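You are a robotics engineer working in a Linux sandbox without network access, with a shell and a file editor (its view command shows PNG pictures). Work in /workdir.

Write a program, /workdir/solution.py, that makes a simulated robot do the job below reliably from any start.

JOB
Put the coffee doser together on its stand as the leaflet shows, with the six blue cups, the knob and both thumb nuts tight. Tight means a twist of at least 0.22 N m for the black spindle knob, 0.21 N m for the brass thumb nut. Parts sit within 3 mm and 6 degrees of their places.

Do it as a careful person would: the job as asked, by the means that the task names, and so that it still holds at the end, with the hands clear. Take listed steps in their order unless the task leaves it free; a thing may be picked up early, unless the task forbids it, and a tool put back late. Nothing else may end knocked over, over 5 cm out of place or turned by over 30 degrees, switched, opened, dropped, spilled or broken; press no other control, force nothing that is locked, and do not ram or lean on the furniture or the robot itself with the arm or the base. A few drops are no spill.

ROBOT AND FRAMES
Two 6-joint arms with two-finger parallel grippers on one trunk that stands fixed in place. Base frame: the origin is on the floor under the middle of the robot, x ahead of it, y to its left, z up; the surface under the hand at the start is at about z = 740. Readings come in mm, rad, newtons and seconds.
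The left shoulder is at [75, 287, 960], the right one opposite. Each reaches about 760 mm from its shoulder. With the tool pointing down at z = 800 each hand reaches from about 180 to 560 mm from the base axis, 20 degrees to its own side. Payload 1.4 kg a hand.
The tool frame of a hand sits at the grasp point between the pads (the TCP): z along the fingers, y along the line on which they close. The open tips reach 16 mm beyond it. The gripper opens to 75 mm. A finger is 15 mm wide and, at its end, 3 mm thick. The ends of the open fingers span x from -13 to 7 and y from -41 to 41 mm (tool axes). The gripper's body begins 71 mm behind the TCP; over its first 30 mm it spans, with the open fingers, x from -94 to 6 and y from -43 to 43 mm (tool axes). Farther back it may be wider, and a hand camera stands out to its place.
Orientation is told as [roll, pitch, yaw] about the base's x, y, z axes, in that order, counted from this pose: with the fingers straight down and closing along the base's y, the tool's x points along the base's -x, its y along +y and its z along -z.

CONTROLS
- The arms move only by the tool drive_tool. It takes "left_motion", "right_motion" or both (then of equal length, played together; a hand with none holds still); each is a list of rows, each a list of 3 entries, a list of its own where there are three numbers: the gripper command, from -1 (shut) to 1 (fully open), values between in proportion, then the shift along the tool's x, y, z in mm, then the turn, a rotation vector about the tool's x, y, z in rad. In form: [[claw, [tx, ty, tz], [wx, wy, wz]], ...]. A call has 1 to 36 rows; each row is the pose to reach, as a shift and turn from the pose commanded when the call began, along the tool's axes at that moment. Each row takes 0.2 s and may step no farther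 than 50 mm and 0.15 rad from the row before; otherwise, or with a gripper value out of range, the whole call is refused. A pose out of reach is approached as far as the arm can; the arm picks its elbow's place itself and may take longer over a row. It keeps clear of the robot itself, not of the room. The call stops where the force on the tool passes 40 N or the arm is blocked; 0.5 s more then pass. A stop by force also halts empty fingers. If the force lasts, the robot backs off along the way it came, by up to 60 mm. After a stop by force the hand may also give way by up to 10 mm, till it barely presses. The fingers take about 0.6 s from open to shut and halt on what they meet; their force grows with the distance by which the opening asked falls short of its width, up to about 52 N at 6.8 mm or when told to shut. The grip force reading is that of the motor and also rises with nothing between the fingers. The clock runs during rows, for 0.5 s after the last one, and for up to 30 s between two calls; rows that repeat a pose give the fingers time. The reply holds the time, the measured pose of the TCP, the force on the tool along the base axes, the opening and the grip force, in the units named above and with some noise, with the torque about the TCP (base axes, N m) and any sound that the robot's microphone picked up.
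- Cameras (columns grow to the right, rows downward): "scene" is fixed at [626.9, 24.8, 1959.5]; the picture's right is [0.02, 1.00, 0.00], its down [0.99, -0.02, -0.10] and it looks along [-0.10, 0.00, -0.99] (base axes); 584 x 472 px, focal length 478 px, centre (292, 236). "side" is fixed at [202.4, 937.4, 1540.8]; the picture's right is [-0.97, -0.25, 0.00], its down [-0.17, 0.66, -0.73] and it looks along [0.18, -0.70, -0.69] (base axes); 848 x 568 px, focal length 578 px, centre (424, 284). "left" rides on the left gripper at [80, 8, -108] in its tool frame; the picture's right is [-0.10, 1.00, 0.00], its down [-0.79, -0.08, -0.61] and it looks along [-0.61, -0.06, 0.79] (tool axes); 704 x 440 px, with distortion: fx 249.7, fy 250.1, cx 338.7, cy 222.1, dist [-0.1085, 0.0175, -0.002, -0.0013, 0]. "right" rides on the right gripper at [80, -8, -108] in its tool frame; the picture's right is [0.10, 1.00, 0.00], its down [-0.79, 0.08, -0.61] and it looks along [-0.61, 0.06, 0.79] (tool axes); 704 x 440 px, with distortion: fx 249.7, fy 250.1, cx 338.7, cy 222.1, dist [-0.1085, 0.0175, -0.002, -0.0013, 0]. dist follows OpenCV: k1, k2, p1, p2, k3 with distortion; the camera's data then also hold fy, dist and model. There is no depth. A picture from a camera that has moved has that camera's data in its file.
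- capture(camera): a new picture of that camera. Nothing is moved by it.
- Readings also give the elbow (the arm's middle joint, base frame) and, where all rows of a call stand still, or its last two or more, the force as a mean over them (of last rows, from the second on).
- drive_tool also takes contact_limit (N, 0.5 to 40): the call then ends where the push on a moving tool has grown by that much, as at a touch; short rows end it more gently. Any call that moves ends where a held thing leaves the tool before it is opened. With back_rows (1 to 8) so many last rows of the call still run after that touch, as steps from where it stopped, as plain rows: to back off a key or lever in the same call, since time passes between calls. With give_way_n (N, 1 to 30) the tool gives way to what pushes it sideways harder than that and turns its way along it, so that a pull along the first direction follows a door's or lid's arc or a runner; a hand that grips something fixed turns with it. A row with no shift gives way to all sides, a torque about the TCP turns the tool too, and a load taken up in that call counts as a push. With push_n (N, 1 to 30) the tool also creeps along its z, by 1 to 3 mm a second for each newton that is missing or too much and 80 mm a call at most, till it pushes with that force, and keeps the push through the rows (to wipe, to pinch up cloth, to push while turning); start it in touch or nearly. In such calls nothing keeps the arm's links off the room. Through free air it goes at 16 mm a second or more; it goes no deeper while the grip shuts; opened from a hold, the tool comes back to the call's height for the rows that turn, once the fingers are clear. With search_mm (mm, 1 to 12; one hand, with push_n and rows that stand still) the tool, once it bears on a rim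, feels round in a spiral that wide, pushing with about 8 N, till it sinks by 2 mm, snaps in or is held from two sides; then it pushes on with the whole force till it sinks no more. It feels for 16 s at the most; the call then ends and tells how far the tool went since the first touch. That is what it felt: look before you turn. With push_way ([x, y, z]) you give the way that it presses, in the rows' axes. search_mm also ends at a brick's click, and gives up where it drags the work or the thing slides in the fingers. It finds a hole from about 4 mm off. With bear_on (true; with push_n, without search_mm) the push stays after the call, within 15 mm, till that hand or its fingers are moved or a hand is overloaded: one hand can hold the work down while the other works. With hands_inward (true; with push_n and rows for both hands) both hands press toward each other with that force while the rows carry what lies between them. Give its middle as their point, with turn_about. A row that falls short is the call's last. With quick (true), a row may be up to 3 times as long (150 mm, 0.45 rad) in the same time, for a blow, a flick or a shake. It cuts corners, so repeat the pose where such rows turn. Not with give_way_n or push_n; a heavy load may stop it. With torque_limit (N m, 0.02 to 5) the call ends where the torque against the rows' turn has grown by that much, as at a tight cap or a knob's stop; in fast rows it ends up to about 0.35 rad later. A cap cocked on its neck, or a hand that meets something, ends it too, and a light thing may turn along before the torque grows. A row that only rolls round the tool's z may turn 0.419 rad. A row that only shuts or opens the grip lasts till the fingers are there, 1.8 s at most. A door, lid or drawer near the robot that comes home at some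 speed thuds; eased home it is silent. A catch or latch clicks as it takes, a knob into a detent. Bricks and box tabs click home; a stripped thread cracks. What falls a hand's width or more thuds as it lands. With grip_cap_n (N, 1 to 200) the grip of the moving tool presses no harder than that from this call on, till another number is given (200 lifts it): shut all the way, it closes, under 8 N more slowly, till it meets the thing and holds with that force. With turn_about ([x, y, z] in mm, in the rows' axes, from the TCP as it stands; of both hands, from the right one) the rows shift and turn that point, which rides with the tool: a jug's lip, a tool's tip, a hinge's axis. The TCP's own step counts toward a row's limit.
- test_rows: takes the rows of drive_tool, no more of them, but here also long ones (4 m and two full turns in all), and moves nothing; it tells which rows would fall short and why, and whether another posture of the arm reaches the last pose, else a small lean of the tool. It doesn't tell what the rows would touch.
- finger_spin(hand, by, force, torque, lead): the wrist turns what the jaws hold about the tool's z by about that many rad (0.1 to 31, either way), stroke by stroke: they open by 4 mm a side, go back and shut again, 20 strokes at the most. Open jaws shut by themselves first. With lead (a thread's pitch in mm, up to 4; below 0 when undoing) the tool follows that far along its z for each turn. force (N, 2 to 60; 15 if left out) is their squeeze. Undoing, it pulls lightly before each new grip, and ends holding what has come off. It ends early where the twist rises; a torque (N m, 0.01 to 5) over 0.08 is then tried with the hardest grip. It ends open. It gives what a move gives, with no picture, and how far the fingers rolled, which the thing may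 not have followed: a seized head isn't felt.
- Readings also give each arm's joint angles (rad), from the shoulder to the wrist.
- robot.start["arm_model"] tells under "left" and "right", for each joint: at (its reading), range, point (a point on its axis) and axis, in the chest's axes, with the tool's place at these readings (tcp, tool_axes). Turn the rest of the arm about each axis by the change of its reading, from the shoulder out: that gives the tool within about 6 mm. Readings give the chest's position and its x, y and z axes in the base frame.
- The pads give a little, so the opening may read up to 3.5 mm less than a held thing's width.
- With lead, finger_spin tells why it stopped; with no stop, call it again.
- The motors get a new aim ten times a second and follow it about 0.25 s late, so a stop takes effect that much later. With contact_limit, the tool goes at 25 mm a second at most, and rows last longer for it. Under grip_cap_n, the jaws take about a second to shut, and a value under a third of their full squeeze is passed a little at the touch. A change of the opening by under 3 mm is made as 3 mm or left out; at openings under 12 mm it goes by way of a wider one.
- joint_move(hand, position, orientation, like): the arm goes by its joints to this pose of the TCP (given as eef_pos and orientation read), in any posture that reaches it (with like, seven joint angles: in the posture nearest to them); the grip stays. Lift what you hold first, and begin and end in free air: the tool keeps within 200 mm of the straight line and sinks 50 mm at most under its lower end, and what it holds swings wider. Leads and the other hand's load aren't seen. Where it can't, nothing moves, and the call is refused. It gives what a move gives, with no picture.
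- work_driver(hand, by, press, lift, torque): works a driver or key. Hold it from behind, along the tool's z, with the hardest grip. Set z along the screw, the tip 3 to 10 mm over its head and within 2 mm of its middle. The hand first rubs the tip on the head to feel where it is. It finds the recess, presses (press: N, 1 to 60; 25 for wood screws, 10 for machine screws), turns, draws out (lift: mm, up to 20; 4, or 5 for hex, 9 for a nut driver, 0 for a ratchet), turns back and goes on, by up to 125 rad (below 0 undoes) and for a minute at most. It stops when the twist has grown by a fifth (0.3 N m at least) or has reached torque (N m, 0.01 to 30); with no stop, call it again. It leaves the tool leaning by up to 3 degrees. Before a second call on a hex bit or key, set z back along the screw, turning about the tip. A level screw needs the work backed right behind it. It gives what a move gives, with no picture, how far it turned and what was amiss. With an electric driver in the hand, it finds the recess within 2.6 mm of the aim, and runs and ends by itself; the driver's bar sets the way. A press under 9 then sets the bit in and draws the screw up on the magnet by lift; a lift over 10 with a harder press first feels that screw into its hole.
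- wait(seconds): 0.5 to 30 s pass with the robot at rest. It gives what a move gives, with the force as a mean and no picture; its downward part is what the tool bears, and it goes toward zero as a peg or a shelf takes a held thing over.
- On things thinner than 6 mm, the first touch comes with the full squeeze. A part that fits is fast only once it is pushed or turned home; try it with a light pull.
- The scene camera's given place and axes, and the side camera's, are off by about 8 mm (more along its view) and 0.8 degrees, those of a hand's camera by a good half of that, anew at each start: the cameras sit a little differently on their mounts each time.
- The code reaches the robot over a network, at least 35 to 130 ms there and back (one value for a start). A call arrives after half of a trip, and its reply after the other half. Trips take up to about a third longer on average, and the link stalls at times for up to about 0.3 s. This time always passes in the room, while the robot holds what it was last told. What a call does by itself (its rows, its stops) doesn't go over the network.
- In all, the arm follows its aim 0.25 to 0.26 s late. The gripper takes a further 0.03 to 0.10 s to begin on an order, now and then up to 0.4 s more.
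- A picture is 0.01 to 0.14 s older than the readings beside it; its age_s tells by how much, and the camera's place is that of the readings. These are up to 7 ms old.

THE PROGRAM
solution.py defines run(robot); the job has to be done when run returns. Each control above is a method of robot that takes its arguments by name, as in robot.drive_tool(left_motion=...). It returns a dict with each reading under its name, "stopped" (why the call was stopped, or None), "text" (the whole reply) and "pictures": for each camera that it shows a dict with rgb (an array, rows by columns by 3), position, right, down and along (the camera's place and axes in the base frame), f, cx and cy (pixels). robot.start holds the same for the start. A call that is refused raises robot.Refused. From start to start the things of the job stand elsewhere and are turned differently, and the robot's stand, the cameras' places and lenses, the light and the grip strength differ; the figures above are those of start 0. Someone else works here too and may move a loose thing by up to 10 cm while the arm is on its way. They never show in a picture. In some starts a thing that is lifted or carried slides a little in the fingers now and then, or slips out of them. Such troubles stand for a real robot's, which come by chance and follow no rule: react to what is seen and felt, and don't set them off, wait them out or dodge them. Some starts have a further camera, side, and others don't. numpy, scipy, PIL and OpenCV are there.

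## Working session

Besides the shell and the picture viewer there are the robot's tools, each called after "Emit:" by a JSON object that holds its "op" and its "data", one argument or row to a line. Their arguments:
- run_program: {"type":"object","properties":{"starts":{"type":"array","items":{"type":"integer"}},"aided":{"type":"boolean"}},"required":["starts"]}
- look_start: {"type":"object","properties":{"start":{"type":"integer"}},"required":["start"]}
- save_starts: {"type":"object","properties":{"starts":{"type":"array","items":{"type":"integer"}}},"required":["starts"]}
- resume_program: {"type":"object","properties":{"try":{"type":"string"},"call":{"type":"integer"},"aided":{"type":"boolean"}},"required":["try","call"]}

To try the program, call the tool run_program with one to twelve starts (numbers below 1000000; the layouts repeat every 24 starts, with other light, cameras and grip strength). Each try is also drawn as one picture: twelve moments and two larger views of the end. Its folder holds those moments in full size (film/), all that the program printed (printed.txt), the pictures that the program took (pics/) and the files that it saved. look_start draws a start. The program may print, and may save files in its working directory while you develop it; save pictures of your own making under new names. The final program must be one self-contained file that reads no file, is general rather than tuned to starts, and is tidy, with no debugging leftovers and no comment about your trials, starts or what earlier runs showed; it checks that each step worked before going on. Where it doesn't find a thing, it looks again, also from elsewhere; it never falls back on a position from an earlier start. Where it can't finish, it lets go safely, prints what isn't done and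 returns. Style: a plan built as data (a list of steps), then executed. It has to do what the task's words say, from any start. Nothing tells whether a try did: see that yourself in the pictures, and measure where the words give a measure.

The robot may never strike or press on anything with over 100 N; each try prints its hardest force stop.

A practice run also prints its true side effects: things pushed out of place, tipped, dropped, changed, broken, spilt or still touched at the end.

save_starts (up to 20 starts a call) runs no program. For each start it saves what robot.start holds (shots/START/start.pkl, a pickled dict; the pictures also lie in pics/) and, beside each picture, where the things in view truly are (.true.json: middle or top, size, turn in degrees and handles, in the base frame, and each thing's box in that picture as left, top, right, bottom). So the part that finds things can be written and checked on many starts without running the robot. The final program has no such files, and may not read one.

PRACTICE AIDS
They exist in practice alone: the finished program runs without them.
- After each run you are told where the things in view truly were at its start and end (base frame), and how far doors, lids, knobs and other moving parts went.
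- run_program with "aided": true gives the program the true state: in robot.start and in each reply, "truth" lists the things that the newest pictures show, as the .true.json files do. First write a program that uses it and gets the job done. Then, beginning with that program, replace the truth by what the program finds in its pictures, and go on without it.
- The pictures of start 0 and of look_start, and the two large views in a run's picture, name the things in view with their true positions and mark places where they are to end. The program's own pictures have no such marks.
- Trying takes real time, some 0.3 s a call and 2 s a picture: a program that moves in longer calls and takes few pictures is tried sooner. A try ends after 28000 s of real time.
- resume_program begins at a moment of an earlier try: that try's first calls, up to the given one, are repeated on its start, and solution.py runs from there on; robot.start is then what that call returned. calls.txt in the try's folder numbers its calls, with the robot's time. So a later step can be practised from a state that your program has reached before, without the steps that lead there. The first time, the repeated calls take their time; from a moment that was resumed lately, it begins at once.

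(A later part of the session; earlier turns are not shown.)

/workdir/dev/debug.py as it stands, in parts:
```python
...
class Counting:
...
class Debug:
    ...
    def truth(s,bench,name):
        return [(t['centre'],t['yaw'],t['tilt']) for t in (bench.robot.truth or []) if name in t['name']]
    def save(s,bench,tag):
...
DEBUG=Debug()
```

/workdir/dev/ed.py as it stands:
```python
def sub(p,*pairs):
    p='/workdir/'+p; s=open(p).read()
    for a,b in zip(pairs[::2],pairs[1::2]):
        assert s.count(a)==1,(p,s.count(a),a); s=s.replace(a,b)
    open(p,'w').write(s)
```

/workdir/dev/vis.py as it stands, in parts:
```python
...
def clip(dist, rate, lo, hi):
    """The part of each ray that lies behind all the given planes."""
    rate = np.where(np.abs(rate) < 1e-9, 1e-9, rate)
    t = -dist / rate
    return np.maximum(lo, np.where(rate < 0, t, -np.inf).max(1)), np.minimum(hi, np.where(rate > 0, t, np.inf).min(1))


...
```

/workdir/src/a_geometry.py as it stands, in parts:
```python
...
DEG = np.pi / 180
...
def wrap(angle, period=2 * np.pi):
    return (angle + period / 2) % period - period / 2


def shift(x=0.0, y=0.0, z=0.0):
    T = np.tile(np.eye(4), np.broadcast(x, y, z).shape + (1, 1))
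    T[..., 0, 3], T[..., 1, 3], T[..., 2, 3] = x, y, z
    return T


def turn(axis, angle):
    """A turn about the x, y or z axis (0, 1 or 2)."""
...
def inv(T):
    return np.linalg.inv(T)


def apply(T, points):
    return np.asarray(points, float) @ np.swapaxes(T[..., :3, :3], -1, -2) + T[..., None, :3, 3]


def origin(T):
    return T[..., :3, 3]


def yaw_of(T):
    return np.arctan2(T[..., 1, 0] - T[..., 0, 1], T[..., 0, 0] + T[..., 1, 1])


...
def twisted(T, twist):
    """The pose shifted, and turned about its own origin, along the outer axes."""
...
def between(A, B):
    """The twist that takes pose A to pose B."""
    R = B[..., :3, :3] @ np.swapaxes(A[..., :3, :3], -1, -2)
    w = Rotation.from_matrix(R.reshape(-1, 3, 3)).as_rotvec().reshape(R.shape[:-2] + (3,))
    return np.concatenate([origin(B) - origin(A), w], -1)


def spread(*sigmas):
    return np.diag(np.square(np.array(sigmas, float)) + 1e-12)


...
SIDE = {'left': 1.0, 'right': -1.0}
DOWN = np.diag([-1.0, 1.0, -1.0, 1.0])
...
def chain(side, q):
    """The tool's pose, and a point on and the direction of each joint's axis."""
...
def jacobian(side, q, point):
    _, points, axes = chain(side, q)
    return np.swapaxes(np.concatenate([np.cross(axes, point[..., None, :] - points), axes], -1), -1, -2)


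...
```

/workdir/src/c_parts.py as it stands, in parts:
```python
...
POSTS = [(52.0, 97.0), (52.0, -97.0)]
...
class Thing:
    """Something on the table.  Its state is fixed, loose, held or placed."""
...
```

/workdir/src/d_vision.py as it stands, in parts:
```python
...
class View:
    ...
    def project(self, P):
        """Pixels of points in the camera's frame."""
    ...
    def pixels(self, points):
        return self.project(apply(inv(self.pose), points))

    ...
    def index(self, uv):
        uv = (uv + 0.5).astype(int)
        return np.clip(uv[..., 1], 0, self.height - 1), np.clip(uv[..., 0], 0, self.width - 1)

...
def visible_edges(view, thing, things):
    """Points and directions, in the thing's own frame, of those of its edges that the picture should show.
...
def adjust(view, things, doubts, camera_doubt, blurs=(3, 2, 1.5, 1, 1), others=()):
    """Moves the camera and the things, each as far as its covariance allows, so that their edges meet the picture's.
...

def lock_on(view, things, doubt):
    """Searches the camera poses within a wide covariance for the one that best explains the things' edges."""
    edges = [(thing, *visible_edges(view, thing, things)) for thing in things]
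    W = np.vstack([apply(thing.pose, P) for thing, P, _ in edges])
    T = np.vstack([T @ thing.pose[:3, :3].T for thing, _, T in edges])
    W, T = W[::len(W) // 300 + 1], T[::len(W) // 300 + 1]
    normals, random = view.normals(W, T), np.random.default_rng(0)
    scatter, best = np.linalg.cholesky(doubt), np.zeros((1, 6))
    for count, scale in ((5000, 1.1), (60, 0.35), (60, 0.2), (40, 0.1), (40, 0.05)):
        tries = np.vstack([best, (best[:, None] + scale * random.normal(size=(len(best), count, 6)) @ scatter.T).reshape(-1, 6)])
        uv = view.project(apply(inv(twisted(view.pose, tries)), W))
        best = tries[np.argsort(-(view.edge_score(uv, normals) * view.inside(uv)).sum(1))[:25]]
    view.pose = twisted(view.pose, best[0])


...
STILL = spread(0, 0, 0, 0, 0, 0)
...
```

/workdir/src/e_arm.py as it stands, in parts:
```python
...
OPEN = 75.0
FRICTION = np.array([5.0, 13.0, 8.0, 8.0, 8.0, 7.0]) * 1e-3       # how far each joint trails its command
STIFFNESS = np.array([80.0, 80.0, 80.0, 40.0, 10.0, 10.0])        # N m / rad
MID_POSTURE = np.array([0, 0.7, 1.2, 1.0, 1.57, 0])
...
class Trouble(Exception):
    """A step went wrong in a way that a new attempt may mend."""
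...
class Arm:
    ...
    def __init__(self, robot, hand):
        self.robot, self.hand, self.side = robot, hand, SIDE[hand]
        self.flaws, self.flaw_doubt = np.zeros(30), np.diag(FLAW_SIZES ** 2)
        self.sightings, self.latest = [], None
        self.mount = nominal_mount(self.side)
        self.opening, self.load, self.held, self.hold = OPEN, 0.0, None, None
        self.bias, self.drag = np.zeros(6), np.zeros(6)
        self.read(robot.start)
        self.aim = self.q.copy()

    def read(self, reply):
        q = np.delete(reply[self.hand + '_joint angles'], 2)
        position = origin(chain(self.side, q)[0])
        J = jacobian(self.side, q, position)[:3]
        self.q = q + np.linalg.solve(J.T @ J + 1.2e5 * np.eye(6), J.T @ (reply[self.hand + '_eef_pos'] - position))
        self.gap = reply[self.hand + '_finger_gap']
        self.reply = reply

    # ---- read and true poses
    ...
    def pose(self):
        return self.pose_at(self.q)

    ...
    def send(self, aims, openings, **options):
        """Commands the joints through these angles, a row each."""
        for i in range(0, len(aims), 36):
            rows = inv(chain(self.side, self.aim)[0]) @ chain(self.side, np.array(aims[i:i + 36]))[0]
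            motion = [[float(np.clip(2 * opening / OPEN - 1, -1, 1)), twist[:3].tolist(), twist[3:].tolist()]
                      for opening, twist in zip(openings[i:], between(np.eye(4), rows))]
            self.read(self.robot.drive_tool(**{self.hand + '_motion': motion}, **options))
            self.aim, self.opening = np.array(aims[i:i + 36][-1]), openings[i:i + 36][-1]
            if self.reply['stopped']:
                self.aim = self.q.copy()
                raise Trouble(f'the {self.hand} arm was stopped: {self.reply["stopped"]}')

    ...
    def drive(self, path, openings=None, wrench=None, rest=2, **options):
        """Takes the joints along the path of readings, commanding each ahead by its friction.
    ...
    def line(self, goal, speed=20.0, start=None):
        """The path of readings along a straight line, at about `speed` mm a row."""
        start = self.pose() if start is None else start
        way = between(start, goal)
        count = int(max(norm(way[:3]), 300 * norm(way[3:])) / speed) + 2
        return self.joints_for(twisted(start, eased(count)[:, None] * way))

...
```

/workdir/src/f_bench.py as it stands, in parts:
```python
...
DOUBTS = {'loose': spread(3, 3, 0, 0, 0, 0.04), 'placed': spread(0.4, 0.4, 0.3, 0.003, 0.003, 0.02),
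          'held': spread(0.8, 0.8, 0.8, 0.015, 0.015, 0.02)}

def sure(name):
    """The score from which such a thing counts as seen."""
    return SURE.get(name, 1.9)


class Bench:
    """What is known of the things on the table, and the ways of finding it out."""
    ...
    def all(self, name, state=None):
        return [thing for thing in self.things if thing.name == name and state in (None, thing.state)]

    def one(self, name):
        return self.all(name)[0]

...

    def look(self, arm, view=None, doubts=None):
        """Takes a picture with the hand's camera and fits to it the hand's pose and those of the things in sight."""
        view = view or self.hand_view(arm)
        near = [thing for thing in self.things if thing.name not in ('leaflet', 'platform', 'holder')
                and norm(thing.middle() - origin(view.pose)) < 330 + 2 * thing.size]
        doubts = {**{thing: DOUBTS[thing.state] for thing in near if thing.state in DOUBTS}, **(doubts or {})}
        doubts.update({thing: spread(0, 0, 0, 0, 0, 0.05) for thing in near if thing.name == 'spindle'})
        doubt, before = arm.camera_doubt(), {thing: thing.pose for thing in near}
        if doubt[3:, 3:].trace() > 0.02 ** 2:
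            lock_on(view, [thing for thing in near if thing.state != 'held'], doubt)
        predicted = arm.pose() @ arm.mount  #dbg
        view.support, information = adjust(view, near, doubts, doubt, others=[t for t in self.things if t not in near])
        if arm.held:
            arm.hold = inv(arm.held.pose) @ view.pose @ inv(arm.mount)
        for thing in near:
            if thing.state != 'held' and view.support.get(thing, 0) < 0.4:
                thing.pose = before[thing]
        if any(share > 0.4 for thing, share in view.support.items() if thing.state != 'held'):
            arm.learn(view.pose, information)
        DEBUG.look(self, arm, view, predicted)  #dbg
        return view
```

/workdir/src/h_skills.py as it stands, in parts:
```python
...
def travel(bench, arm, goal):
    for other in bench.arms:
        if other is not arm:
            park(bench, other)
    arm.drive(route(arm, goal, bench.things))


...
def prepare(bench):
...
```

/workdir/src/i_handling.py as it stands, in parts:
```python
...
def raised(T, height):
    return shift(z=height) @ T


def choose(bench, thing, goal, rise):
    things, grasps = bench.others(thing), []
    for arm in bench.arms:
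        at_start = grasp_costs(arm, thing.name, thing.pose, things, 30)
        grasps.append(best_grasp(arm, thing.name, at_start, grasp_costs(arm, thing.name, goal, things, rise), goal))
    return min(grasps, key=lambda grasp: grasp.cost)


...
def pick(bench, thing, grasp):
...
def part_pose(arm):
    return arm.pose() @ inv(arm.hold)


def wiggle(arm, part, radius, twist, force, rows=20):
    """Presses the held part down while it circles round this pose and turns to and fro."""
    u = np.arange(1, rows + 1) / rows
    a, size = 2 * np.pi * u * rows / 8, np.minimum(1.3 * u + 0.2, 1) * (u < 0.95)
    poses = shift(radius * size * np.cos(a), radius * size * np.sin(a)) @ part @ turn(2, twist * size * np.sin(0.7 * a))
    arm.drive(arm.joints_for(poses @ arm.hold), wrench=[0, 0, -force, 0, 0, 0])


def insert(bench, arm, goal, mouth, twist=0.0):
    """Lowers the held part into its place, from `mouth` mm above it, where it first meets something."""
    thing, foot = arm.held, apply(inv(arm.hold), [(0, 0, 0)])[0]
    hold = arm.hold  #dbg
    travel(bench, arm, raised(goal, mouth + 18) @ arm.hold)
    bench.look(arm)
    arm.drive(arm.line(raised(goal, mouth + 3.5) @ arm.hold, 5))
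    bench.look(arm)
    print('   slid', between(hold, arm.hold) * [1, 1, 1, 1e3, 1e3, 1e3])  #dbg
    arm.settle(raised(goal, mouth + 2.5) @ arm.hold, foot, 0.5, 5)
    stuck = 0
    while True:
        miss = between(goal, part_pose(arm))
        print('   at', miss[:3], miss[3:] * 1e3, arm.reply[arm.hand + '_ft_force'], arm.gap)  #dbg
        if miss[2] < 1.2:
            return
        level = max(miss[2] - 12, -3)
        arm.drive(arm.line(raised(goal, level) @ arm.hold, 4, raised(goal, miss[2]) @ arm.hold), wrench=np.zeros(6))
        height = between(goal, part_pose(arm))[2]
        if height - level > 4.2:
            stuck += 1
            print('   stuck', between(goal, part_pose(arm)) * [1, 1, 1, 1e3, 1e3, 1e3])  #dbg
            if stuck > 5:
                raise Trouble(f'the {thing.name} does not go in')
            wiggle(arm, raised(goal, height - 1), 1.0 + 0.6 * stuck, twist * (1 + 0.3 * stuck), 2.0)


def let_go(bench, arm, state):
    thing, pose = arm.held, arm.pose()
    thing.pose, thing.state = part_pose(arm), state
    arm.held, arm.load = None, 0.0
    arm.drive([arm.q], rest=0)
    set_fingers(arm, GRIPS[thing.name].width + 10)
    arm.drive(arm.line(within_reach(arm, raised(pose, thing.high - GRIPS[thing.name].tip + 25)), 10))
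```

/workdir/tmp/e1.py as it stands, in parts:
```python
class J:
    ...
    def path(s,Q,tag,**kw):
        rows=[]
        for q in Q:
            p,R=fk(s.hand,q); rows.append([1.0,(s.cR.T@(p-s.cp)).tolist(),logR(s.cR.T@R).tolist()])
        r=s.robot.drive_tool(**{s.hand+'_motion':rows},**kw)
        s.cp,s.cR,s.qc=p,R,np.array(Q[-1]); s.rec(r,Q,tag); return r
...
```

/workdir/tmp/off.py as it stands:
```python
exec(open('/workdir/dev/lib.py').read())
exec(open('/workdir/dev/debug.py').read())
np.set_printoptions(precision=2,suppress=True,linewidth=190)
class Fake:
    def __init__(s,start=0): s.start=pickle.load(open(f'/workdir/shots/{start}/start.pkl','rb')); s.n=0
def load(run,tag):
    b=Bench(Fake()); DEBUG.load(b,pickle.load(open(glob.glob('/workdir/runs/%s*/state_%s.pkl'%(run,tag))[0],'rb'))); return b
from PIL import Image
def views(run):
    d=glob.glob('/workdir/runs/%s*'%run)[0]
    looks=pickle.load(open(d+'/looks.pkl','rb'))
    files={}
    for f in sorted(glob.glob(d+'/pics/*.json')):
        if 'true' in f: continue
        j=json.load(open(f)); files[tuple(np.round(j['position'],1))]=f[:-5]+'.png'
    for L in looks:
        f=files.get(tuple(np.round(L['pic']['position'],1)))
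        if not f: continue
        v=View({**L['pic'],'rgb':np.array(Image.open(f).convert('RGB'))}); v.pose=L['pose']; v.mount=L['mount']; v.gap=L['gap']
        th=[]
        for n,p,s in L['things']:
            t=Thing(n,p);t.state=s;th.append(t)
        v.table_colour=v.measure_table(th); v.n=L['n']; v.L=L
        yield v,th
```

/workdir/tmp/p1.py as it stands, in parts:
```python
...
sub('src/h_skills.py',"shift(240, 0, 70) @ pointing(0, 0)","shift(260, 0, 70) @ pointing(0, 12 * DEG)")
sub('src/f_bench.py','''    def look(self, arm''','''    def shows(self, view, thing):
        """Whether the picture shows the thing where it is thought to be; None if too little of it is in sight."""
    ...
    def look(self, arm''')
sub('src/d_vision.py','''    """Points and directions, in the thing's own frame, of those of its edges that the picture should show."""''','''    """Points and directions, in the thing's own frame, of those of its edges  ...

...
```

View /workdir/tmp/a.png

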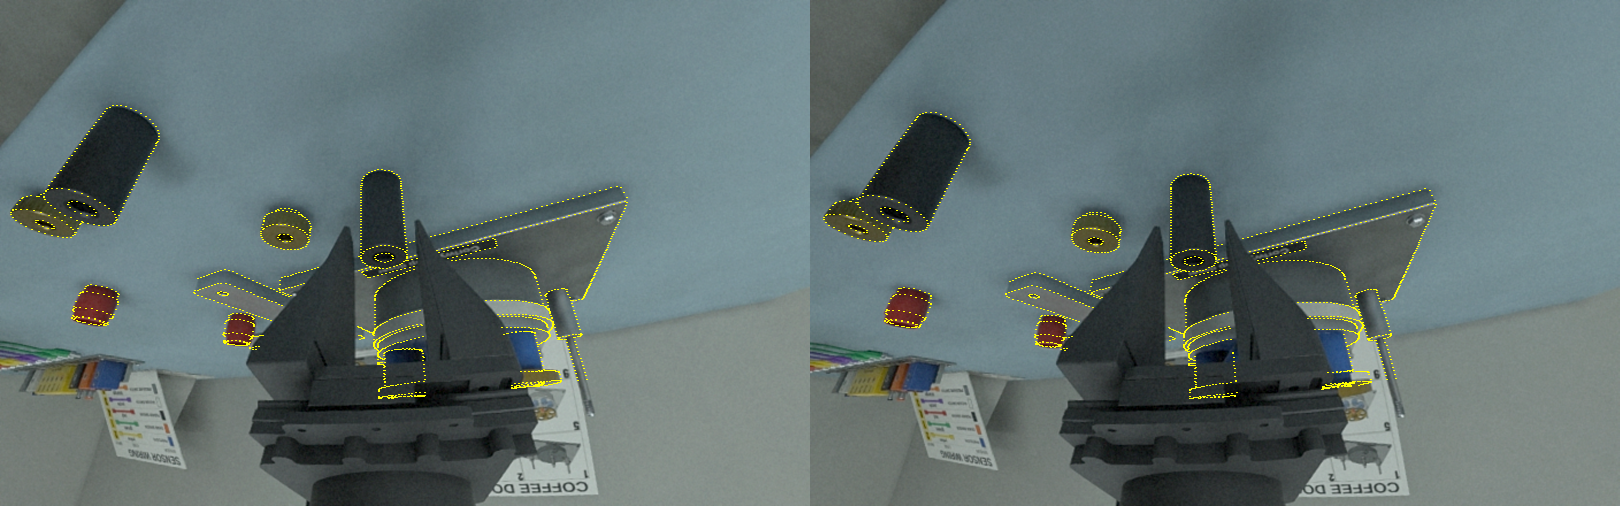

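```bash
cd /workdir; cat > dev/plot.py <<'E'
import cv2,numpy as np
def plot(panels,w=1300,h=150,out='/workdir/tmp/a.png'):
    ims=[]
    for series in panels:
        im=np.full((h,w,3),255,np.uint8)
        ser=[(np.arange(len(s)),np.array(s,float)) if not isinstance(s,tuple) else (np.array(s[0],float),np.array(s[1],float)) for s in series]
        x0,x1=min(s[0].min() for s in ser),max(s[0].max() for s in ser);y0,y1=min(s[1].min() for s in ser),max(s[1].max() for s in ser)+1e-9
        for (x,y),c,s in zip(ser,[(255,0,0),(0,0,255),(0,160,0),(0,150,200),(200,0,200),(0,0,0)],series):
            p=np.c_[50+(x-x0)/(x1-x0+1e-9)*(w-60),h-8-(y-y0)/(y1-y0)*(h-16)].astype(np.int32)
            if not isinstance(s,tuple): cv2.polylines(im,[p],False,c,1,cv2.LINE_AA)
            for a in p: cv2.circle(im,tuple(map(int,a)),2,c,-1)
        cv2.putText(im,'%.3g'%y1,(0,14),0,.45,(0,0,0));cv2.putText(im,'%.3g'%y0,(0,h-6),0,.45,(0,0,0));im[-1]=0
        cv2.putText(im,'x %.3g..%.3g'%(x0,x1),(w-150,h-6),0,.45,(0,0,0))
        ims.append(im)
    cv2.imwrite(out,np.vstack(ims))
E
cat > tmp/r5.py <<'E'
import pickle,numpy as np,sys
sys.path.insert(0,'/workdir/dev');from plot import plot
L=pickle.load(open('/workdir/runs/015_start0/log.pkl','rb'))
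A=np.array([l[2] for l in L]);Q=np.array([l[3] for l in L])
plot([[(A[:,j]-Q[0,j])*1e3,(Q[:,j]-Q[0,j])*1e3] for j in range(6)])
E
python3 tmp/r5.py
```

```text
(no output)
```

View /workdir/tmp/a.png

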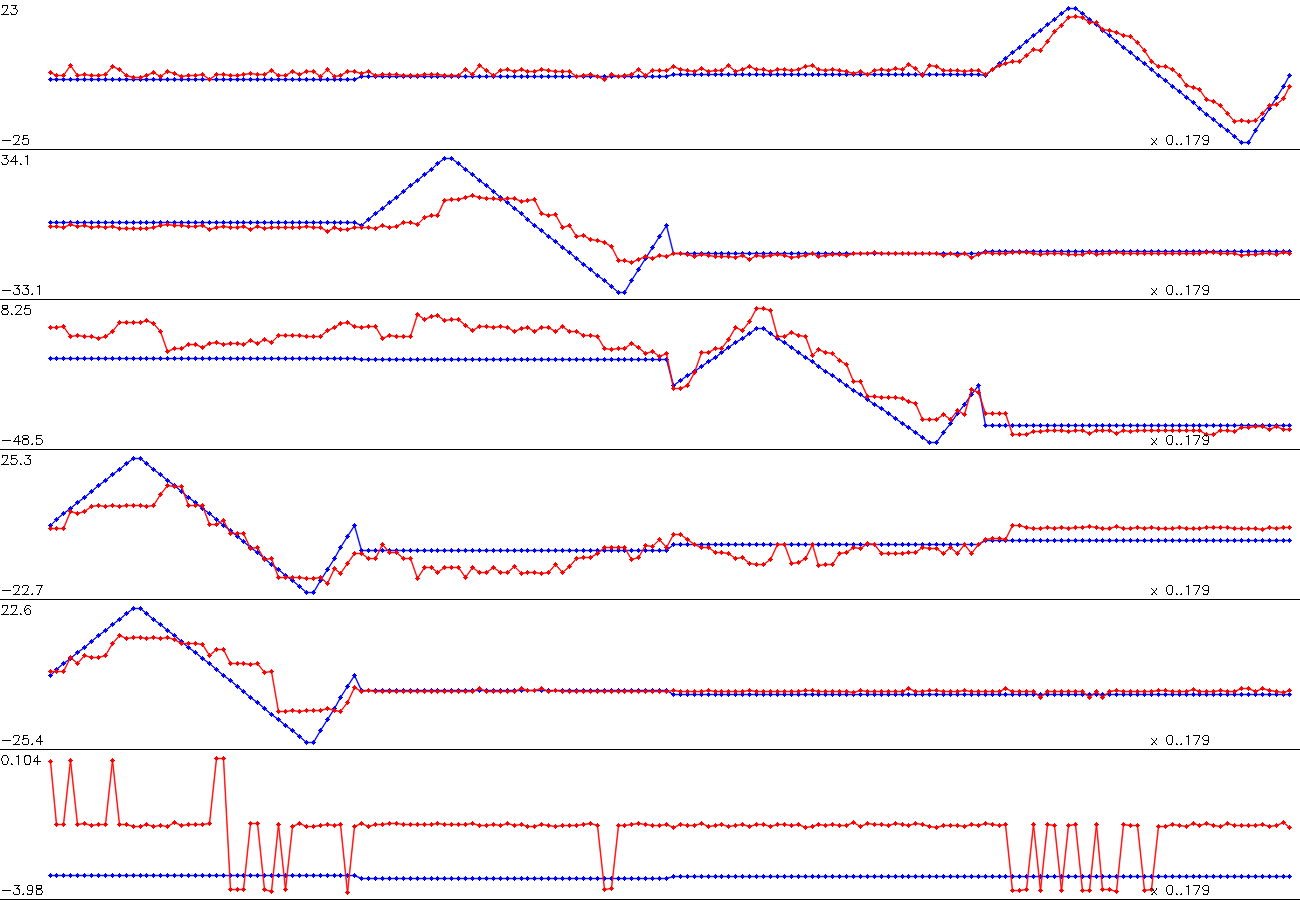

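```bash
cd /workdir; cat > tmp/r6.py <<'E'
exec(open('/workdir/tmp/off.py').read()); from plot import plot
L=pickle.load(open('/workdir/runs/015_start0/log.pkl','rb'))
rows=[(1,l[2],l[3],np.r_[l[4],l[5]]) for l in L]
D=[d for r in ('012','013') for d in pickle.load(open(glob.glob('/workdir/runs/%s*/drives.pkl'%r)[0],'rb'))]
r2=[(SIDE[d['hand']],d['aim'],d['q'],d['F']) for d in D]
out=[]
for R in (rows,r2):
    tau=np.array([(F*[1e-3,1e-3,1e-3,1,1,1])@jacobian(s,q,origin(chain(s,q)[0])) for s,a,q,F in R]); lag=np.array([a-q for s,a,q,F in R])
    for j in range(6): print(j,np.polyfit(lag[:,j],-tau[:,j],1),np.corrcoef(lag[:,j],tau[:,j])[0,1])
    out.append((lag,tau))
plot([[(l[:,j]*1e3,-t[:,j]) for l,t in out] for j in range(6)])
E
python3 tmp/r6.py
```

```text
0 [45.63  0.05] -0.3334122550016009
1 [10.61 -0.13] -0.12105901156305533
2 [ 7.62 -0.1 ] -0.04956288137127386
3 [10.67 -0.11] -0.0748714692006044
4 [3.6  0.01] -0.12920428410614665
5 [-8.75 -0.02] 0.1624058490623713
0 [27.56 -0.  ] -0.3488081456069119
1 [51.51  0.13] -0.6060733534236502
2 [45.62  0.45] -0.5257975850030653
3 [-10.19   0.15] 0.1849546392712754
4 [3.63 0.01] -0.226422611703664
5 [4.25 0.  ] -0.41400883920926995
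```

View /workdir/tmp/a.png

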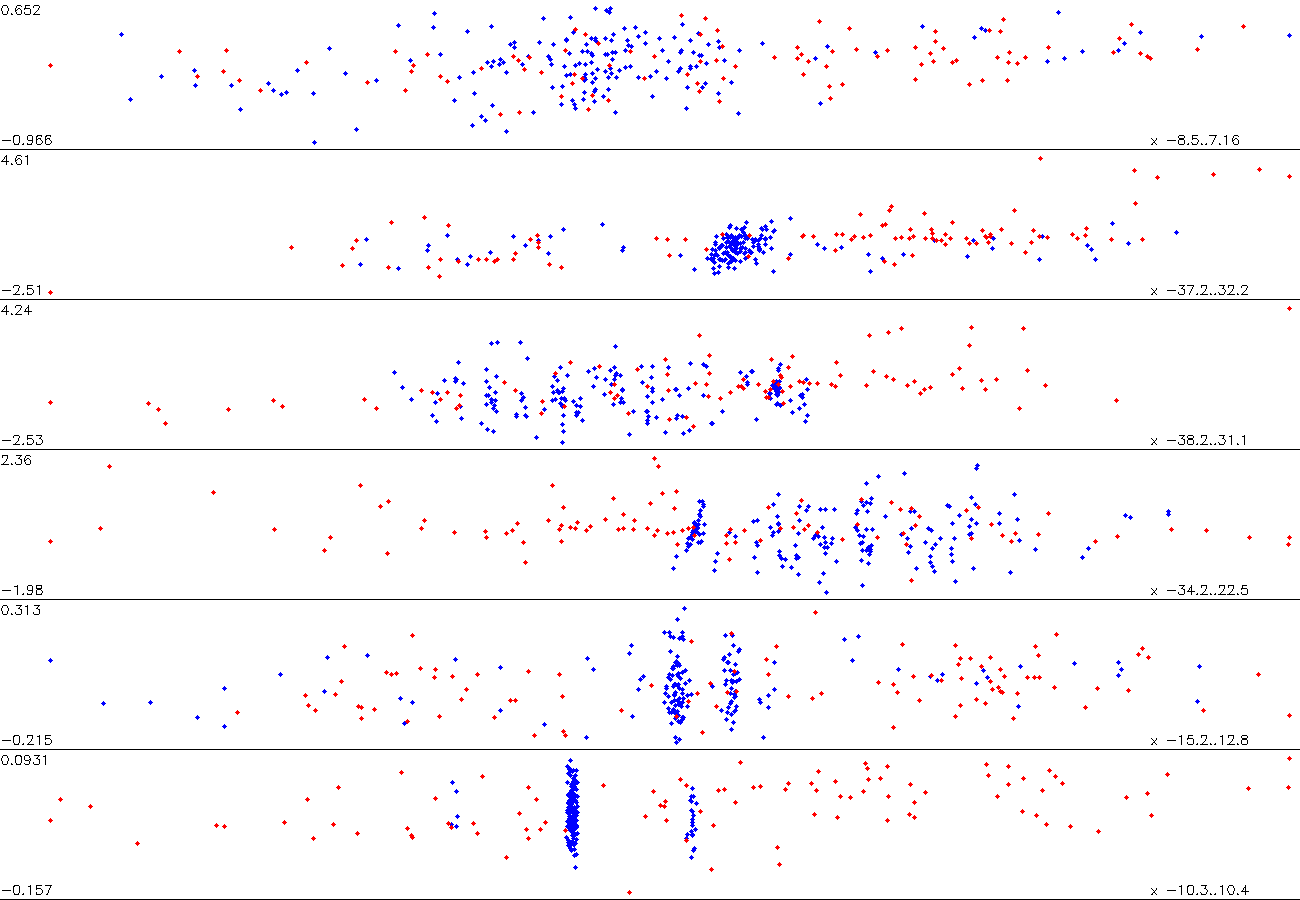

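```bash
cd /workdir; cat > tmp/p2.py <<'E'
import sys; sys.path.insert(0,'dev')
from ed import sub
sub('src/e_arm.py','''FRICTION = np.array([5.0, 13.0, 8.0, 8.0, 8.0, 7.0]) * 1e-3       # how far each joint trails its command
''','''FRICTION = np.array([7.4, 13.0, 8.0, 8.0, 9.2, 7.0]) * 1e-3       # how far each joint trails its command
PLAY = np.array([2.4, 0, 0, 0, 1.2, 0]) * 1e-3                    # how far its reading runs ahead of it
''','''        self.read(robot.start)
        self.aim = self.q.copy()
''','''        self.aim = self.q = np.delete(robot.start[hand + '_joint angles'], 2)
        self.read(robot.start)
''','''        self.q = q + np.linalg.solve(J.T @ J + 1.2e5 * np.eye(6), J.T @ (reply[self.hand + '_eef_pos'] - position))
''','''        q = q + np.linalg.solve(J.T @ J + 1.2e5 * np.eye(6), J.T @ (reply[self.hand + '_eef_pos'] - position))
        pulled = np.abs(self.aim - q) > 0.002
        self.q = np.where(pulled, q - PLAY * np.sign(self.aim - q), np.clip(self.q, q - PLAY, q + PLAY))
''','''            self.read(self.robot.drive_tool(**{self.hand + '_motion': motion}, **options))
            self.aim, self.opening = np.array(aims[i:i + 36][-1]), openings[i:i + 36][-1]
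''','''            reply = self.robot.drive_tool(**{self.hand + '_motion': motion}, **options)
            self.aim, self.opening = np.array(aims[i:i + 36][-1]), openings[i:i + 36][-1]
            self.read(reply)
''')
sub('src/d_vision.py','''def lock_on(view, things, doubt):
    """Searches the camera poses within a wide covariance for the one that best explains the things' edges."""
    edges = [(thing, *visible_edges(view, thing, things)) for thing in things]
''','''def lock_on(view, things, pivot, doubt, others=()):
    """Searches the twists about the pivot, within a wide covariance, for the move that brings the things' edges
    onto the picture's."""
    edges = [(thing, *visible_edges(view, thing, [*things, *others])) for thing in things]
''','''    W, T = W[::len(W) // 300 + 1], T[::len(W) // 300 + 1]
''','''    if len(W) < 8:
        return np.eye(4)
    W, T = W[::len(W) // 300 + 1], T[::len(W) // 300 + 1]
''','''        uv = view.project(apply(inv(twisted(view.pose, tries)), W))
''','''        uv = view.pixels(apply(twisted(pivot, tries) @ inv(pivot), W))
''','''    view.pose = twisted(view.pose, best[0])
''','''    return twisted(pivot, best[0]) @ inv(pivot)
''')
sub('src/f_bench.py','''            lock_on(view, [thing for thing in near if thing.state != 'held'], doubt)
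''','''            view.pose = inv(lock_on(view, [thing for thing in near if thing.state != 'held'], view.pose, doubt)) @ view.pose
        if arm.held:
            self.follow_slide(arm, view)
''','''    def look(self, arm''','''    def follow_slide(self, arm, view):
        """Finds the held thing anew if it has slid between the pads."""
        tool, fits = view.pose @ inv(arm.mount), []
        axes = np.kron(np.eye(2), tool[:3, :3])
        arm.held.pose = tool @ inv(arm.hold)
        for move in (np.eye(4), lock_on(view, [arm.held], tool, axes @ SLIDE @ axes.T)):
            probe = Thing(arm.held.name, move @ arm.held.pose)
            support = adjust(view, [probe], {probe: DOUBTS['held']}, STILL, (2, 1.5, 1, 1))[0].get(probe, 0)
            fits.append((support, probe.pose))
        print('   slide', fits[0][0], fits[1][0], between(fits[0][1], fits[1][1]) * [1, 1, 1, 1e3, 1e3, 1e3]) if fits[1][0] > fits[0][0] + 0.03 else 0  #dbg
        if fits[1][0] > fits[0][0] + 0.08:
            arm.held.pose = fits[1][1]

    def look(self, arm''','''

def sure(name)''','''SLIDE = spread(5, 0.5, 5, 0.01, 0.1, 0.01)


def sure(name)''')
s=open('src/i_handling.py').read()
a=s.index('def insert('); b=s.index('def let_go(')
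s=s[:a]+'''def misfit(arm, goal):
    return between(goal, part_pose(arm))


def bring(bench, arm, goal, mouth):
    """Carries the held part to just above the level, `mouth` mm over its goal, where it first meets something."""
    hold = arm.hold  #dbg
    travel(bench, arm, raised(goal, mouth + 18) @ arm.hold)
    bench.look(arm)
    arm.drive(arm.line(raised(goal, mouth + 4) @ arm.hold, 5))
    bench.look(arm)
    print('   slid', between(hold, arm.hold) * [1, 1, 1, 1e3, 1e3, 1e3])  #dbg


def lower(bench, arm, goal, twist, within=1.2):
    """Lowers the held part into its place.  Where it hangs, it is wiggled, or lifted and set down a little aside."""
    aside, stuck, random = np.zeros(2), 0, np.random.default_rng(0)
    for _ in range(60):
        miss = misfit(arm, goal)
        print('   at', miss[:3], miss[3:] * 1e3, arm.reply[arm.hand + '_ft_force'], arm.gap)  #dbg
        if miss[2] < within:
            return
        level = max(miss[2] - 10, -3)
        target = shift(*aside) @ goal @ turn(2, twist * np.sin(2.1 * stuck) * min(stuck / 4, 1))
        arm.drive(arm.line(raised(target, level) @ arm.hold, 3, raised(target, miss[2]) @ arm.hold), wrench=np.zeros(6))
        height = misfit(arm, goal)[2]
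        if height < within or height - level < 4:
            aside = aside * 0.5
            continue
        bench.look(arm)
        stuck, miss = stuck + 1, misfit(arm, goal)
        print('   stuck', miss * [1, 1, 1, 1e3, 1e3, 1e3], aside)  #dbg
        if stuck > 18:
            break
        if stuck % 3 == 2:
            wiggle(arm, raised(goal, miss[2] - 1), 2.0 + 0.15 * stuck, twist, 1.5)
            if misfit(arm, goal)[2] < miss[2] - 2:
                continue
        aside = np.clip(aside - 0.5 * miss[:2], -2.5, 2.5) + random.normal(size=2) * min(0.15 * stuck, 1.0)
        arm.drive(arm.line(shift(*aside, miss[2] + 3) @ goal @ arm.hold, 3), wrench=np.zeros(6))
    raise Trouble(f'the {arm.held.name} does not go in')


'''+s[b:]
open('src/i_handling.py','w').write(s)
E
python3 tmp/p2.py
cat > tmp/common.py <<'E'
def grab(bench,thing,goal,mouth):
    g=choose(bench,thing,goal,mouth+20)
    print('**',thing.name,g.arm.hand,'cost %.1f lean %.0f yaw %.0f -> %.0f'%(g.cost,np.degrees(np.arccos(-g.hold[2,2])),wrap(yaw_of(thing.pose@g.hold@DOWN))/DEG,wrap(yaw_of(g.goal@g.hold@DOWN))/DEG))
    pick(bench,thing,g); bring(bench,g.arm,g.goal,mouth); return g
def fit(bench,thing,goal,mouth,twist=0):
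    g=grab(bench,thing,goal,mouth); lower(bench,g.arm,g.goal,twist); let_go(bench,g.arm,'placed')
    thing.pose=goal
    bench.look(g.arm); print('   end',between(goal,thing.pose)*[1,1,1,1e3,1e3,1e3],DEBUG.truth(bench,thing.name)[:6])

def resume(robot,run,tag):
    bench=Bench(Counting(robot)); DEBUG.load(bench,pickle.load(open('/workdir/runs/%s/state_%s.pkl'%(run,tag),'rb'))); return bench
E
cat > tmp/e7.py <<'E'
def run(robot):
    bench=Bench(Counting(robot)); prepare(bench); DEBUG.save(bench,'ready')
    S=bench.one('stand').pose
    fit(bench,bench.one('plate'),raised(S,45),84,2*DEG)
    fit(bench,bench.one('rotor'),raised(S,55),74,4*DEG)
    fit(bench,bench.one('disc'),raised(S,91),38,4*DEG); DEBUG.save(bench,'disc')
    for post in POSTS:
        fit(bench,bench.all('spacer','loose')[0],S@shift(*post,58),70); DEBUG.save(bench,'spacer%d'%post[1])
    fit(bench,bench.one('bridge'),S@shift(52,0,103)@turn(2,np.pi/2),25,0.5*DEG); DEBUG.save(bench,'bridge')
    g=grab(bench,bench.all('nut','loose')[0],S@shift(52,97,115),13); DEBUG.save(bench,'nut')
E
python3 dev/build.py dev/debug.py tmp/common.py tmp/e7.py
```

```text
(no output)
```

Emit:
{"op": "run_program", "data": {
  "starts": [0],
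  "aided": true
}}

```text
start 0: the program ran to its end; ended at 407 s after 214 calls; force stops 0; side effects: doser nut is still touched; picture: runs/016_start0/film.png
truly, at the start (base frame, mm): white wear plate middle [558.0, 400.0, 751.0], turned -70.0 degrees; cup rotor middle [357.0, 356.0, 758.0], turned -76.0 degrees; blue dosing cup middle [296.0, 146.0, 762.0], turned -45.0 degrees; blue dosing cup middle [548.0, -260.0, 762.0], turned 94.0 degrees; blue dosing cup middle [447.0, -153.0, 762.0], turned 161.0 degrees; blue dosing cup middle [349.0, -3.0, 762.0], turned -54.0 degrees; blue dosing cup middle [411.0, -82.0, 762.0], turned 4.0 degrees; blue dosing cup middle [439.0, -346.0, 762.0], turned 157.0 degrees; gold top disc middle [513.0, 546.0, 752.0], turned -85.0 degrees; black spacer middle [360.0, 155.0, 762.0], turned 34.0 degrees; black spacer middle [275.0, 75.0, 762.0], turned -4.0 degrees; hopper bridge middle [502.0, -20.0, 746.0], turned 3.0 degrees; clear hopper middle [660.0, -123.0, 782.0], turned -93.0 degrees; hopper lid middle [725.0, -262.0, 755.0], turned -141.0 degrees; black spindle knob middle [667.0, 170.0, 751.0], turned -48.0 degrees; brass thumb nut middle [279.0, -23.0, 747.0], turned 128.0 degrees
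truly, at the end (base frame, mm): white wear plate middle [518.0, 155.0, 796.0], turned -90.0 degrees; cup rotor middle [518.0, 155.0, 813.0], turned -90.0 degrees; blue dosing cup middle [296.0, 146.0, 762.0], turned -45.0 degrees; blue dosing cup middle [548.0, -260.0, 762.0], turned 94.0 degrees; blue dosing cup middle [447.0, -153.0, 762.0], turned 161.0 degrees; blue dosing cup middle [349.0, -3.0, 762.0], turned -54.0 degrees; blue dosing cup middle [411.0, -82.0, 762.0], turned 4.0 degrees; blue dosing cup middle [439.0, -346.0, 762.0], turned 157.0 degrees; gold top disc middle [518.0, 155.0, 843.0], turned -149.0 degrees; black spacer middle [570.0, 253.0, 821.0], turned 42.0 degrees; black spacer middle [570.0, 58.0, 821.0], turned 25.0 degrees; hopper bridge middle [570.0, 155.0, 849.0], turned 90.0 degrees; clear hopper middle [660.0, -123.0, 782.0], turned -93.0 degrees; hopper lid middle [725.0, -262.0, 755.0], turned -141.0 degrees; black spindle knob middle [667.0, 170.0, 751.0], turned -48.0 degrees; brass thumb nut middle [279.0, -23.0, 747.0], turned 128.0 degrees
 20.7
   at [ 0.2 -0.3 31.1] [-4.8 -1.1  2. ] [-2.3, 1.2, -1.7] 20.7
   at [ 0.4  0.3 21.3] [-1.5 -0.7  2.4] [-1.4, 0.5, 0.7] 20.7
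   at [ 0.9  0.2 11.8] [-1.2 -2.6  0.6] [-0.8, 0.5, 0.8] 20.7
   at [-0.1 -0.3  2.2] [-1.5 -3.7 -1.2] [0.2, 0.4, 1.8] 20.7
   at [ 0.4  0.  -0.5] [-1.7 -3.5 -0.3] [-2.4, 1.1, 1.7] 20.7
   look#184 l d [-0.  -1.1  0.1] [-0.2  1.1 -2.7] sta0.61 dis0.70 rot0.56 spa0.73 spi0.54
   end [-0.1 -0.   0.  -0.3 -0.1  0. ] [([570.0, 253.0, 821.0], 43.0, 0), ([570.0, 58.0, 821.0], 25.0, 0)]
== state spacer-97 call 184 t 351.0
** bridge left cost inf lean 8 yaw 2 -> 89
   look#186 l d [-0.5  0.3 -0.3] [-1.3 -4.9  2. ] sta0.63 pla0.76 dis0.66 rot0.61 bri0.72 cup0.64 red0.63
   look#189 l d [ 0.3 -0.1  0.4] [-0.6  1.3  0.2] sta0.64 pla0.76 rot0.73 bri0.70 cup0.74 cup0.62 red0.59
   settle 0.6840732156612717 [-0.7 -0.5  0.6  8.1 -1.8  2.3]
   gap 45.6 52.3
   look#192 l d [ 0.  -0.2 -0.3] [ 0.3 -0.3  0.9] sta0.65 pla0.78 rot0.75 bri0.68 cup0.72 cup0.61 red0.58
   hold [ 0.3  0.2 -0.6 -0.5  6.9 -4. ]
   lag [ -1.4 -29.8 -11.  -10.3   3.9   2.6] [0.3, -0.7, -5.0] 45.6
   look#195 l d [0.8 3.  3.5] [-5.  -9.9  7.3] sta0.70 pla0.31 dis0.68 rot0.56 bri0.72 spa0.72
   look#197 l d [ 1.  -2.3  0.1] [-6.1  2.4 -4.8] sta0.74 pla0.57 dis0.69 rot0.55 bri0.69 spa0.61
   slid [ 0.6 -0.1  0.2  2.2 80.   5.2]
   at [0.2 0.8 1.2] [ -11.7 -127.5    4. ] [1.1, -2.0, 1.1] 45.6
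   at [ 6.4 -2.1  0.1] [ -51.  -147.9    1.3] [1.0, -0.7, 4.5] 45.6
   look#202 l d [-3.1  1.  -2.1] [ 3.8  8.1 -0.4] sta0.73 pla0.64 dis0.69 rot0.56 bri0.66
   end [ 0.2  0.4 -0.  -0.8 -2.5  2.9] [([570.0, 155.0, 849.0], 90.0, 0)]
== state bridge call 202 t 383.3
** nut left cost 2.0 lean 23 yaw -30 -> -1
   look#204 l d [ 0.3 -0.5 -0. ] [0.6 0.8 0.4] sta0.72 pla0.75 dis0.72 rot0.62 bri0.68 cup0.65 nut0.76 spa0.81
   look#207 l d [-0.  -0.2 -0.1] [0.7 0.6 1.5] sta0.75 pla0.80 rot0.61 cup0.54 cup0.66 nut0.65
   settle 0.7395014786337708 [ 0.2 -0.6 -1.8 -4.5 -2.8 -1.2]
   gap 26.9 52.6
   look#209 l d [ 0.  -0.3  0.3] [-1.  -0.7  0.7] sta0.74 pla0.78 rot0.59 cup0.53 cup0.65 nut0.62
   hold [-0.7  0.6  1.8  8.1  3.2  1.7]
   lag [ 2.7 -2.9 -0.7 -5.2 -0.3 -1.1] [0.0, -0.1, -2.5] 26.9
   look#212 l d [-0.4 -0.2  0.2] [ 1.8 -0.1  2.9] sta0.55 pla0.70 dis0.69 rot0.61 bri0.72 nut0.75 spa0.75 spa0.81 spi0.60
   look#214 l d [ 0.1 -0.2 -0.3] [-2.4 -0.2 -1.8] sta0.59 pla0.70 dis0.66 rot0.57 bri0.71 nut0.68 spa0.82 spa0.82 spi0.50
   slid [-0.4  0.1  0.3  3.4 -2.4 -0. ]
== state nut call 214 t 407.0
```

```bash
cd /workdir; grep -v -E "look#|find|settle|lag|hold" runs/016_start0/printed.txt | cut -c1-170
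```

```text
   mount [-2.7 -0.5  3.1 -1.4 -0.2 -5.2]
   mount [-0.   3.2 -1.5 -4.4 -2.8  4.7]
== state ready call 35 t 94.2
** plate left cost 0.6 lean 23 yaw 10 -> -11
   gap 26.9 51.9
   slid [ 0.1 -0.1 -0.1  1.9  0.3 -3.9]
   at [ 0.8 -1.6 91.8] [-2.4 -9.3  5. ] [0.2, -0.4, -0.5] 26.9
   at [-0.1 -1.  85.6] [-2.4 -4.6 -1.4] [1.1, -0.8, 0.1] 26.9
   at [ 1.   0.3 79.1] [-2.4 -5.7  0.6] [-0.8, -0.8, -0.2] 26.9
   at [ 1.   0.3 69.5] [-0.5  0.8  0.6] [0.9, 0.0, -0.6] 26.9
   at [ 0.8 -0.4 62.3] [-1.8 -3.5 -1. ] [1.0, -0.4, -0.6] 26.9
   at [ 0.9 -0.4 55.6] [-1.7 -3.1 -1.2] [0.2, -0.3, -1.6] 26.9
   at [ 0.5 -0.4 49.1] [-1.5 -4.   1.7] [0.6, 0.0, -1.1] 26.9
   at [ 1.  -0.6 42. ] [-1.1 -2.5  1.6] [0.5, 0.4, -0.1] 26.9
   stuck [ 0.5 -0.2 36.6  0.5 -3.8 -8.1] [0. 0.]
   at [-0.8 -0.2 40.1] [-0.4  4.   1.4] [1.2, -0.9, -1.2] 26.9
   at [ 0.1 -0.6 32.7] [-4.6 -3.2 10.4] [0.8, 0.4, -0.3] 26.9
   at [ 0.1  0.6 25.6] [ 1.5 -4.3  6.5] [-0.9, 0.4, -0.8] 26.9
   stuck [ 0.5  0.2 20.5 -1.8 -7.3  8.9] [-0.1  0. ]
   at [-0.7  0.1 14.2] [0.9 6.  2.8] [0.8, 0.9, -1.8] 26.9
   stuck [ -0.1  -0.2   7.7  -1.2  -2.2 -14.4] [-0.1  0. ]
   at [-0.1  0.3 10.1] [ 0.3  1.7 -3.2] [-1.8, 0.4, -3.3] 26.9
   at [ 0.1 -0.1  2.6] [2.1 2.4 1.2] [-0.3, 0.0, -0.8] 26.9
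   at [ 0.  -0.3  0.5] [0.5 1.  0.6] [0.3, 1.1, 1.8] 26.9
   end [-0.2 -0.2  0.2 -2.6  0.6  0.8] [([518.0, 155.0, 796.0], -90.0, 0)]
** rotor left cost 0.4 lean 23 yaw 4 -> -11
   gap 37.1 51.6
   slid [-0.1 -0.1 -0.2 -0.1 -0.1  7.6]
   at [-1.4  0.1 79.7] [ 3.6  5.5 -2.8] [0.1, 0.2, -1.8] 37.1
   at [-1.4 -0.7 71. ] [ 2.6  3.7 -3.4] [-0.2, 0.1, -3.1] 37.1
   at [-0.5  0.5 61.8] [-0.   3.4  5.7] [0.1, -0.1, -2.8] 37.1
   at [-0.7 -0.2 53.6] [ 2.4  2.4 -1.9] [-0.4, -0.2, -1.5] 37.1
   at [-0.7  0.2 44.9] [-2.3 -0.2 -1.1] [0.5, -0.8, -2.0] 37.1
   at [-0.4  0.1 36. ] [-2.6 -0.2 -1.2] [-0.6, 0.3, -1.2] 37.1
   at [-0.1  0.5 27.4] [-1.4 -0.9  6. ] [0.6, 0.4, -1.3] 37.1
   at [-0.1  0.7 17.6] [1.6 0.6 0.1] [0.2, -0.4, -1.1] 37.1
   at [-0.2 -0.1  8.3] [ 1.1 -1.2 -1.5] [1.2, 1.3, -1.6] 37.1
   at [-0.2 -0.4  1. ] [ 1.1  3.5 -2.1] [1.7, -0.3, 0.9] 37.1
   end [-0.1 -0.   0.2  0.1 -0.3  7.5] [([518.0, 155.0, 813.0], -90.0, 0)]
** disc left cost 0.5 lean 23 yaw 34 -> -31
   gap 30.8 52.1
   slide 0.2576720345201683 0.6661117514223275 [ -0.2   0.1  -5.7  -8.7 -10.9 -40.7]
   slid [  0.8   0.3   5.5 -10.7  18.9  34.6]
   at [-3.8  1.1 40.7] [ 3.1 12.4  0.1] [-5.4, 2.3, -3.8] 30.8
   at [-0.7 -0.3 32.5] [ 0.4  2.5 -1. ] [0.8, 0.3, -1.5] 30.8
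   at [-1.1  0.5 23.5] [0.3 3.1 0.3] [0.1, 0.7, -1.2] 30.8
   stuck [ 0.   0.3 18.  -1.7 -2.8 -1.7] [0. 0.]
   at [-1.2  0.7 20.1] [ 0.9  5.4 -1.7] [-3.6, 1.1, -3.4] 30.8
   at [-0.3  0.6 11.2] [ 4.1 -3.4 18. ] [0.4, 0.0, -1.1] 30.8
   at [-0.1  0.6  2.7] [ 7.   5.  15.9] [1.0, 1.0, -1.8] 30.8
   at [-0.1  0.5  1.1] [ 5.8  1.8 15.9] [2.8, -0.6, 2.1] 30.8
   end [ 0.1  0.1  0.7 -2.9  1.2 14.5] [([518.0, 155.0, 843.0], -149.0, 0)]
== state disc call 124 t 250.3
** spacer left cost 0.4 lean 23 yaw -20 -> -11
   gap 20.7 52.2
   slid [ 0.1  0.  -0.  -4.2  2.9  0. ]
   at [ 0.5 -0.  76.4] [-0.7 -4.2 -2.7] [-0.8, -0.4, 1.0] 20.7
   at [ 0.1 -0.5 69.5] [-4.6 -3.   1.5] [0.1, 0.1, 0.7] 20.7
   at [ 0.6 -0.2 61.8] [-3.4 -5.3  1.1] [1.0, -0.9, 0.7] 20.7
   at [ 0.6  0.2 53.5] [-1.8 -7.1  1.9] [0.6, -0.7, 1.3] 20.7
   at [ 0.9  0.1 47. ] [-1.9 -9.5  1.6] [0.6, -0.3, 1.3] 20.7
   at [ 1.2 -0.1 40.4] [-2.3 -3.3 -0.8] [-0.1, -0.5, 0.3] 20.7
   at [ 0.9 -0.7 33.8] [-0.3 -2.1 -2. ] [0.7, 0.7, 1.7] 20.7
   at [ 1.1 -0.4 26.7] [ 1.4 -3.7 -1.4] [0.2, 0.5, 1.0] 20.7
   stuck [ 0.9 -0.  20.9 -1.8 -0.8 -0.4] [0. 0.]
   at [ 0.   0.7 21.1] [-0.7  1.6  3.9] [0.4, 0.1, -1.1] 20.7
   at [ 0.8  0.5 13.3] [ 0.2 -7.  -1.5] [-0.7, 0.6, 1.6] 20.7
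   at [0.5 0.4 5.6] [ 3.9 -8.   0.4] [0.3, -0.1, 1.0] 20.7
   at [0.5 0.1 0.9] [ 3.7 -3.6 -0.1] [0.2, 0.3, 0.6] 20.7
   end [ 0.1  0.1  0.  -0.4 -0.3 -0. ] [([570.0, 253.0, 821.0], 43.0, 0), ([275.0, 75.0, 762.0], -4.0, 0)]
== state spacer97 call 154 t 300.7
** spacer left cost 0.8 lean 30 yaw -60 -> -31
   gap 20.7 52.0
   slid [-0.2 -0.2 -0.   4.6 -4.5  0. ]
   at [ 0.7  0.6 73.3] [-5.2 -0.7  5.5] [4.7, -1.3, 0.3] 20.7
   stuck [  1.2  -0.3  68.1  -3.8 -11.2   1. ] [0. 0.]
   at [-0.  -0.4 71.3] [ 1.8 -1.8 -2.1] [-4.4, 2.1, -1.7] 20.7
   at [ 0.1 -0.5 62.2] [-0.  -4.2 -0.1] [4.1, -1.1, 1.9] 20.7
   at [ 0.3 -0.9 52.1] [-2.3 -5.2 -1.1] [3.5, -1.9, 1.7] 20.7
   at [ 0.6 -0.7 44.6] [ 0.9 -0.9 -2.6] [-0.7, -0.4, 1.1] 20.7
   at [ 0.2 -0.3 31.1] [-4.8 -1.1  2. ] [-2.3, 1.2, -1.7] 20.7
   at [ 0.4  0.3 21.3] [-1.5 -0.7  2.4] [-1.4, 0.5, 0.7] 20.7
   at [ 0.9  0.2 11.8] [-1.2 -2.6  0.6] [-0.8, 0.5, 0.8] 20.7
   at [-0.1 -0.3  2.2] [-1.5 -3.7 -1.2] [0.2, 0.4, 1.8] 20.7
   at [ 0.4  0.  -0.5] [-1.7 -3.5 -0.3] [-2.4, 1.1, 1.7] 20.7
   end [-0.1 -0.   0.  -0.3 -0.1  0. ] [([570.0, 253.0, 821.0], 43.0, 0), ([570.0, 58.0, 821.0], 25.0, 0)]
== state spacer-97 call 184 t 351.0
** bridge left cost inf lean 8 yaw 2 -> 89
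   gap 45.6 52.3
   slid [ 0.6 -0.1  0.2  2.2 80.   5.2]
   at [0.2 0.8 1.2] [ -11.7 -127.5    4. ] [1.1, -2.0, 1.1] 45.6
   at [ 6.4 -2.1  0.1] [ -51.  -147.9    1.3] [1.0, -0.7, 4.5] 45.6
   end [ 0.2  0.4 -0.  -0.8 -2.5  2.9] [([570.0, 155.0, 849.0], 90.0, 0)]
== state bridge call 202 t 383.3
** nut left cost 2.0 lean 23 yaw -30 -> -1
   gap 26.9 52.6
   slid [-0.4  0.1  0.3  3.4 -2.4 -0. ]
== state nut call 214 t 407.0
```

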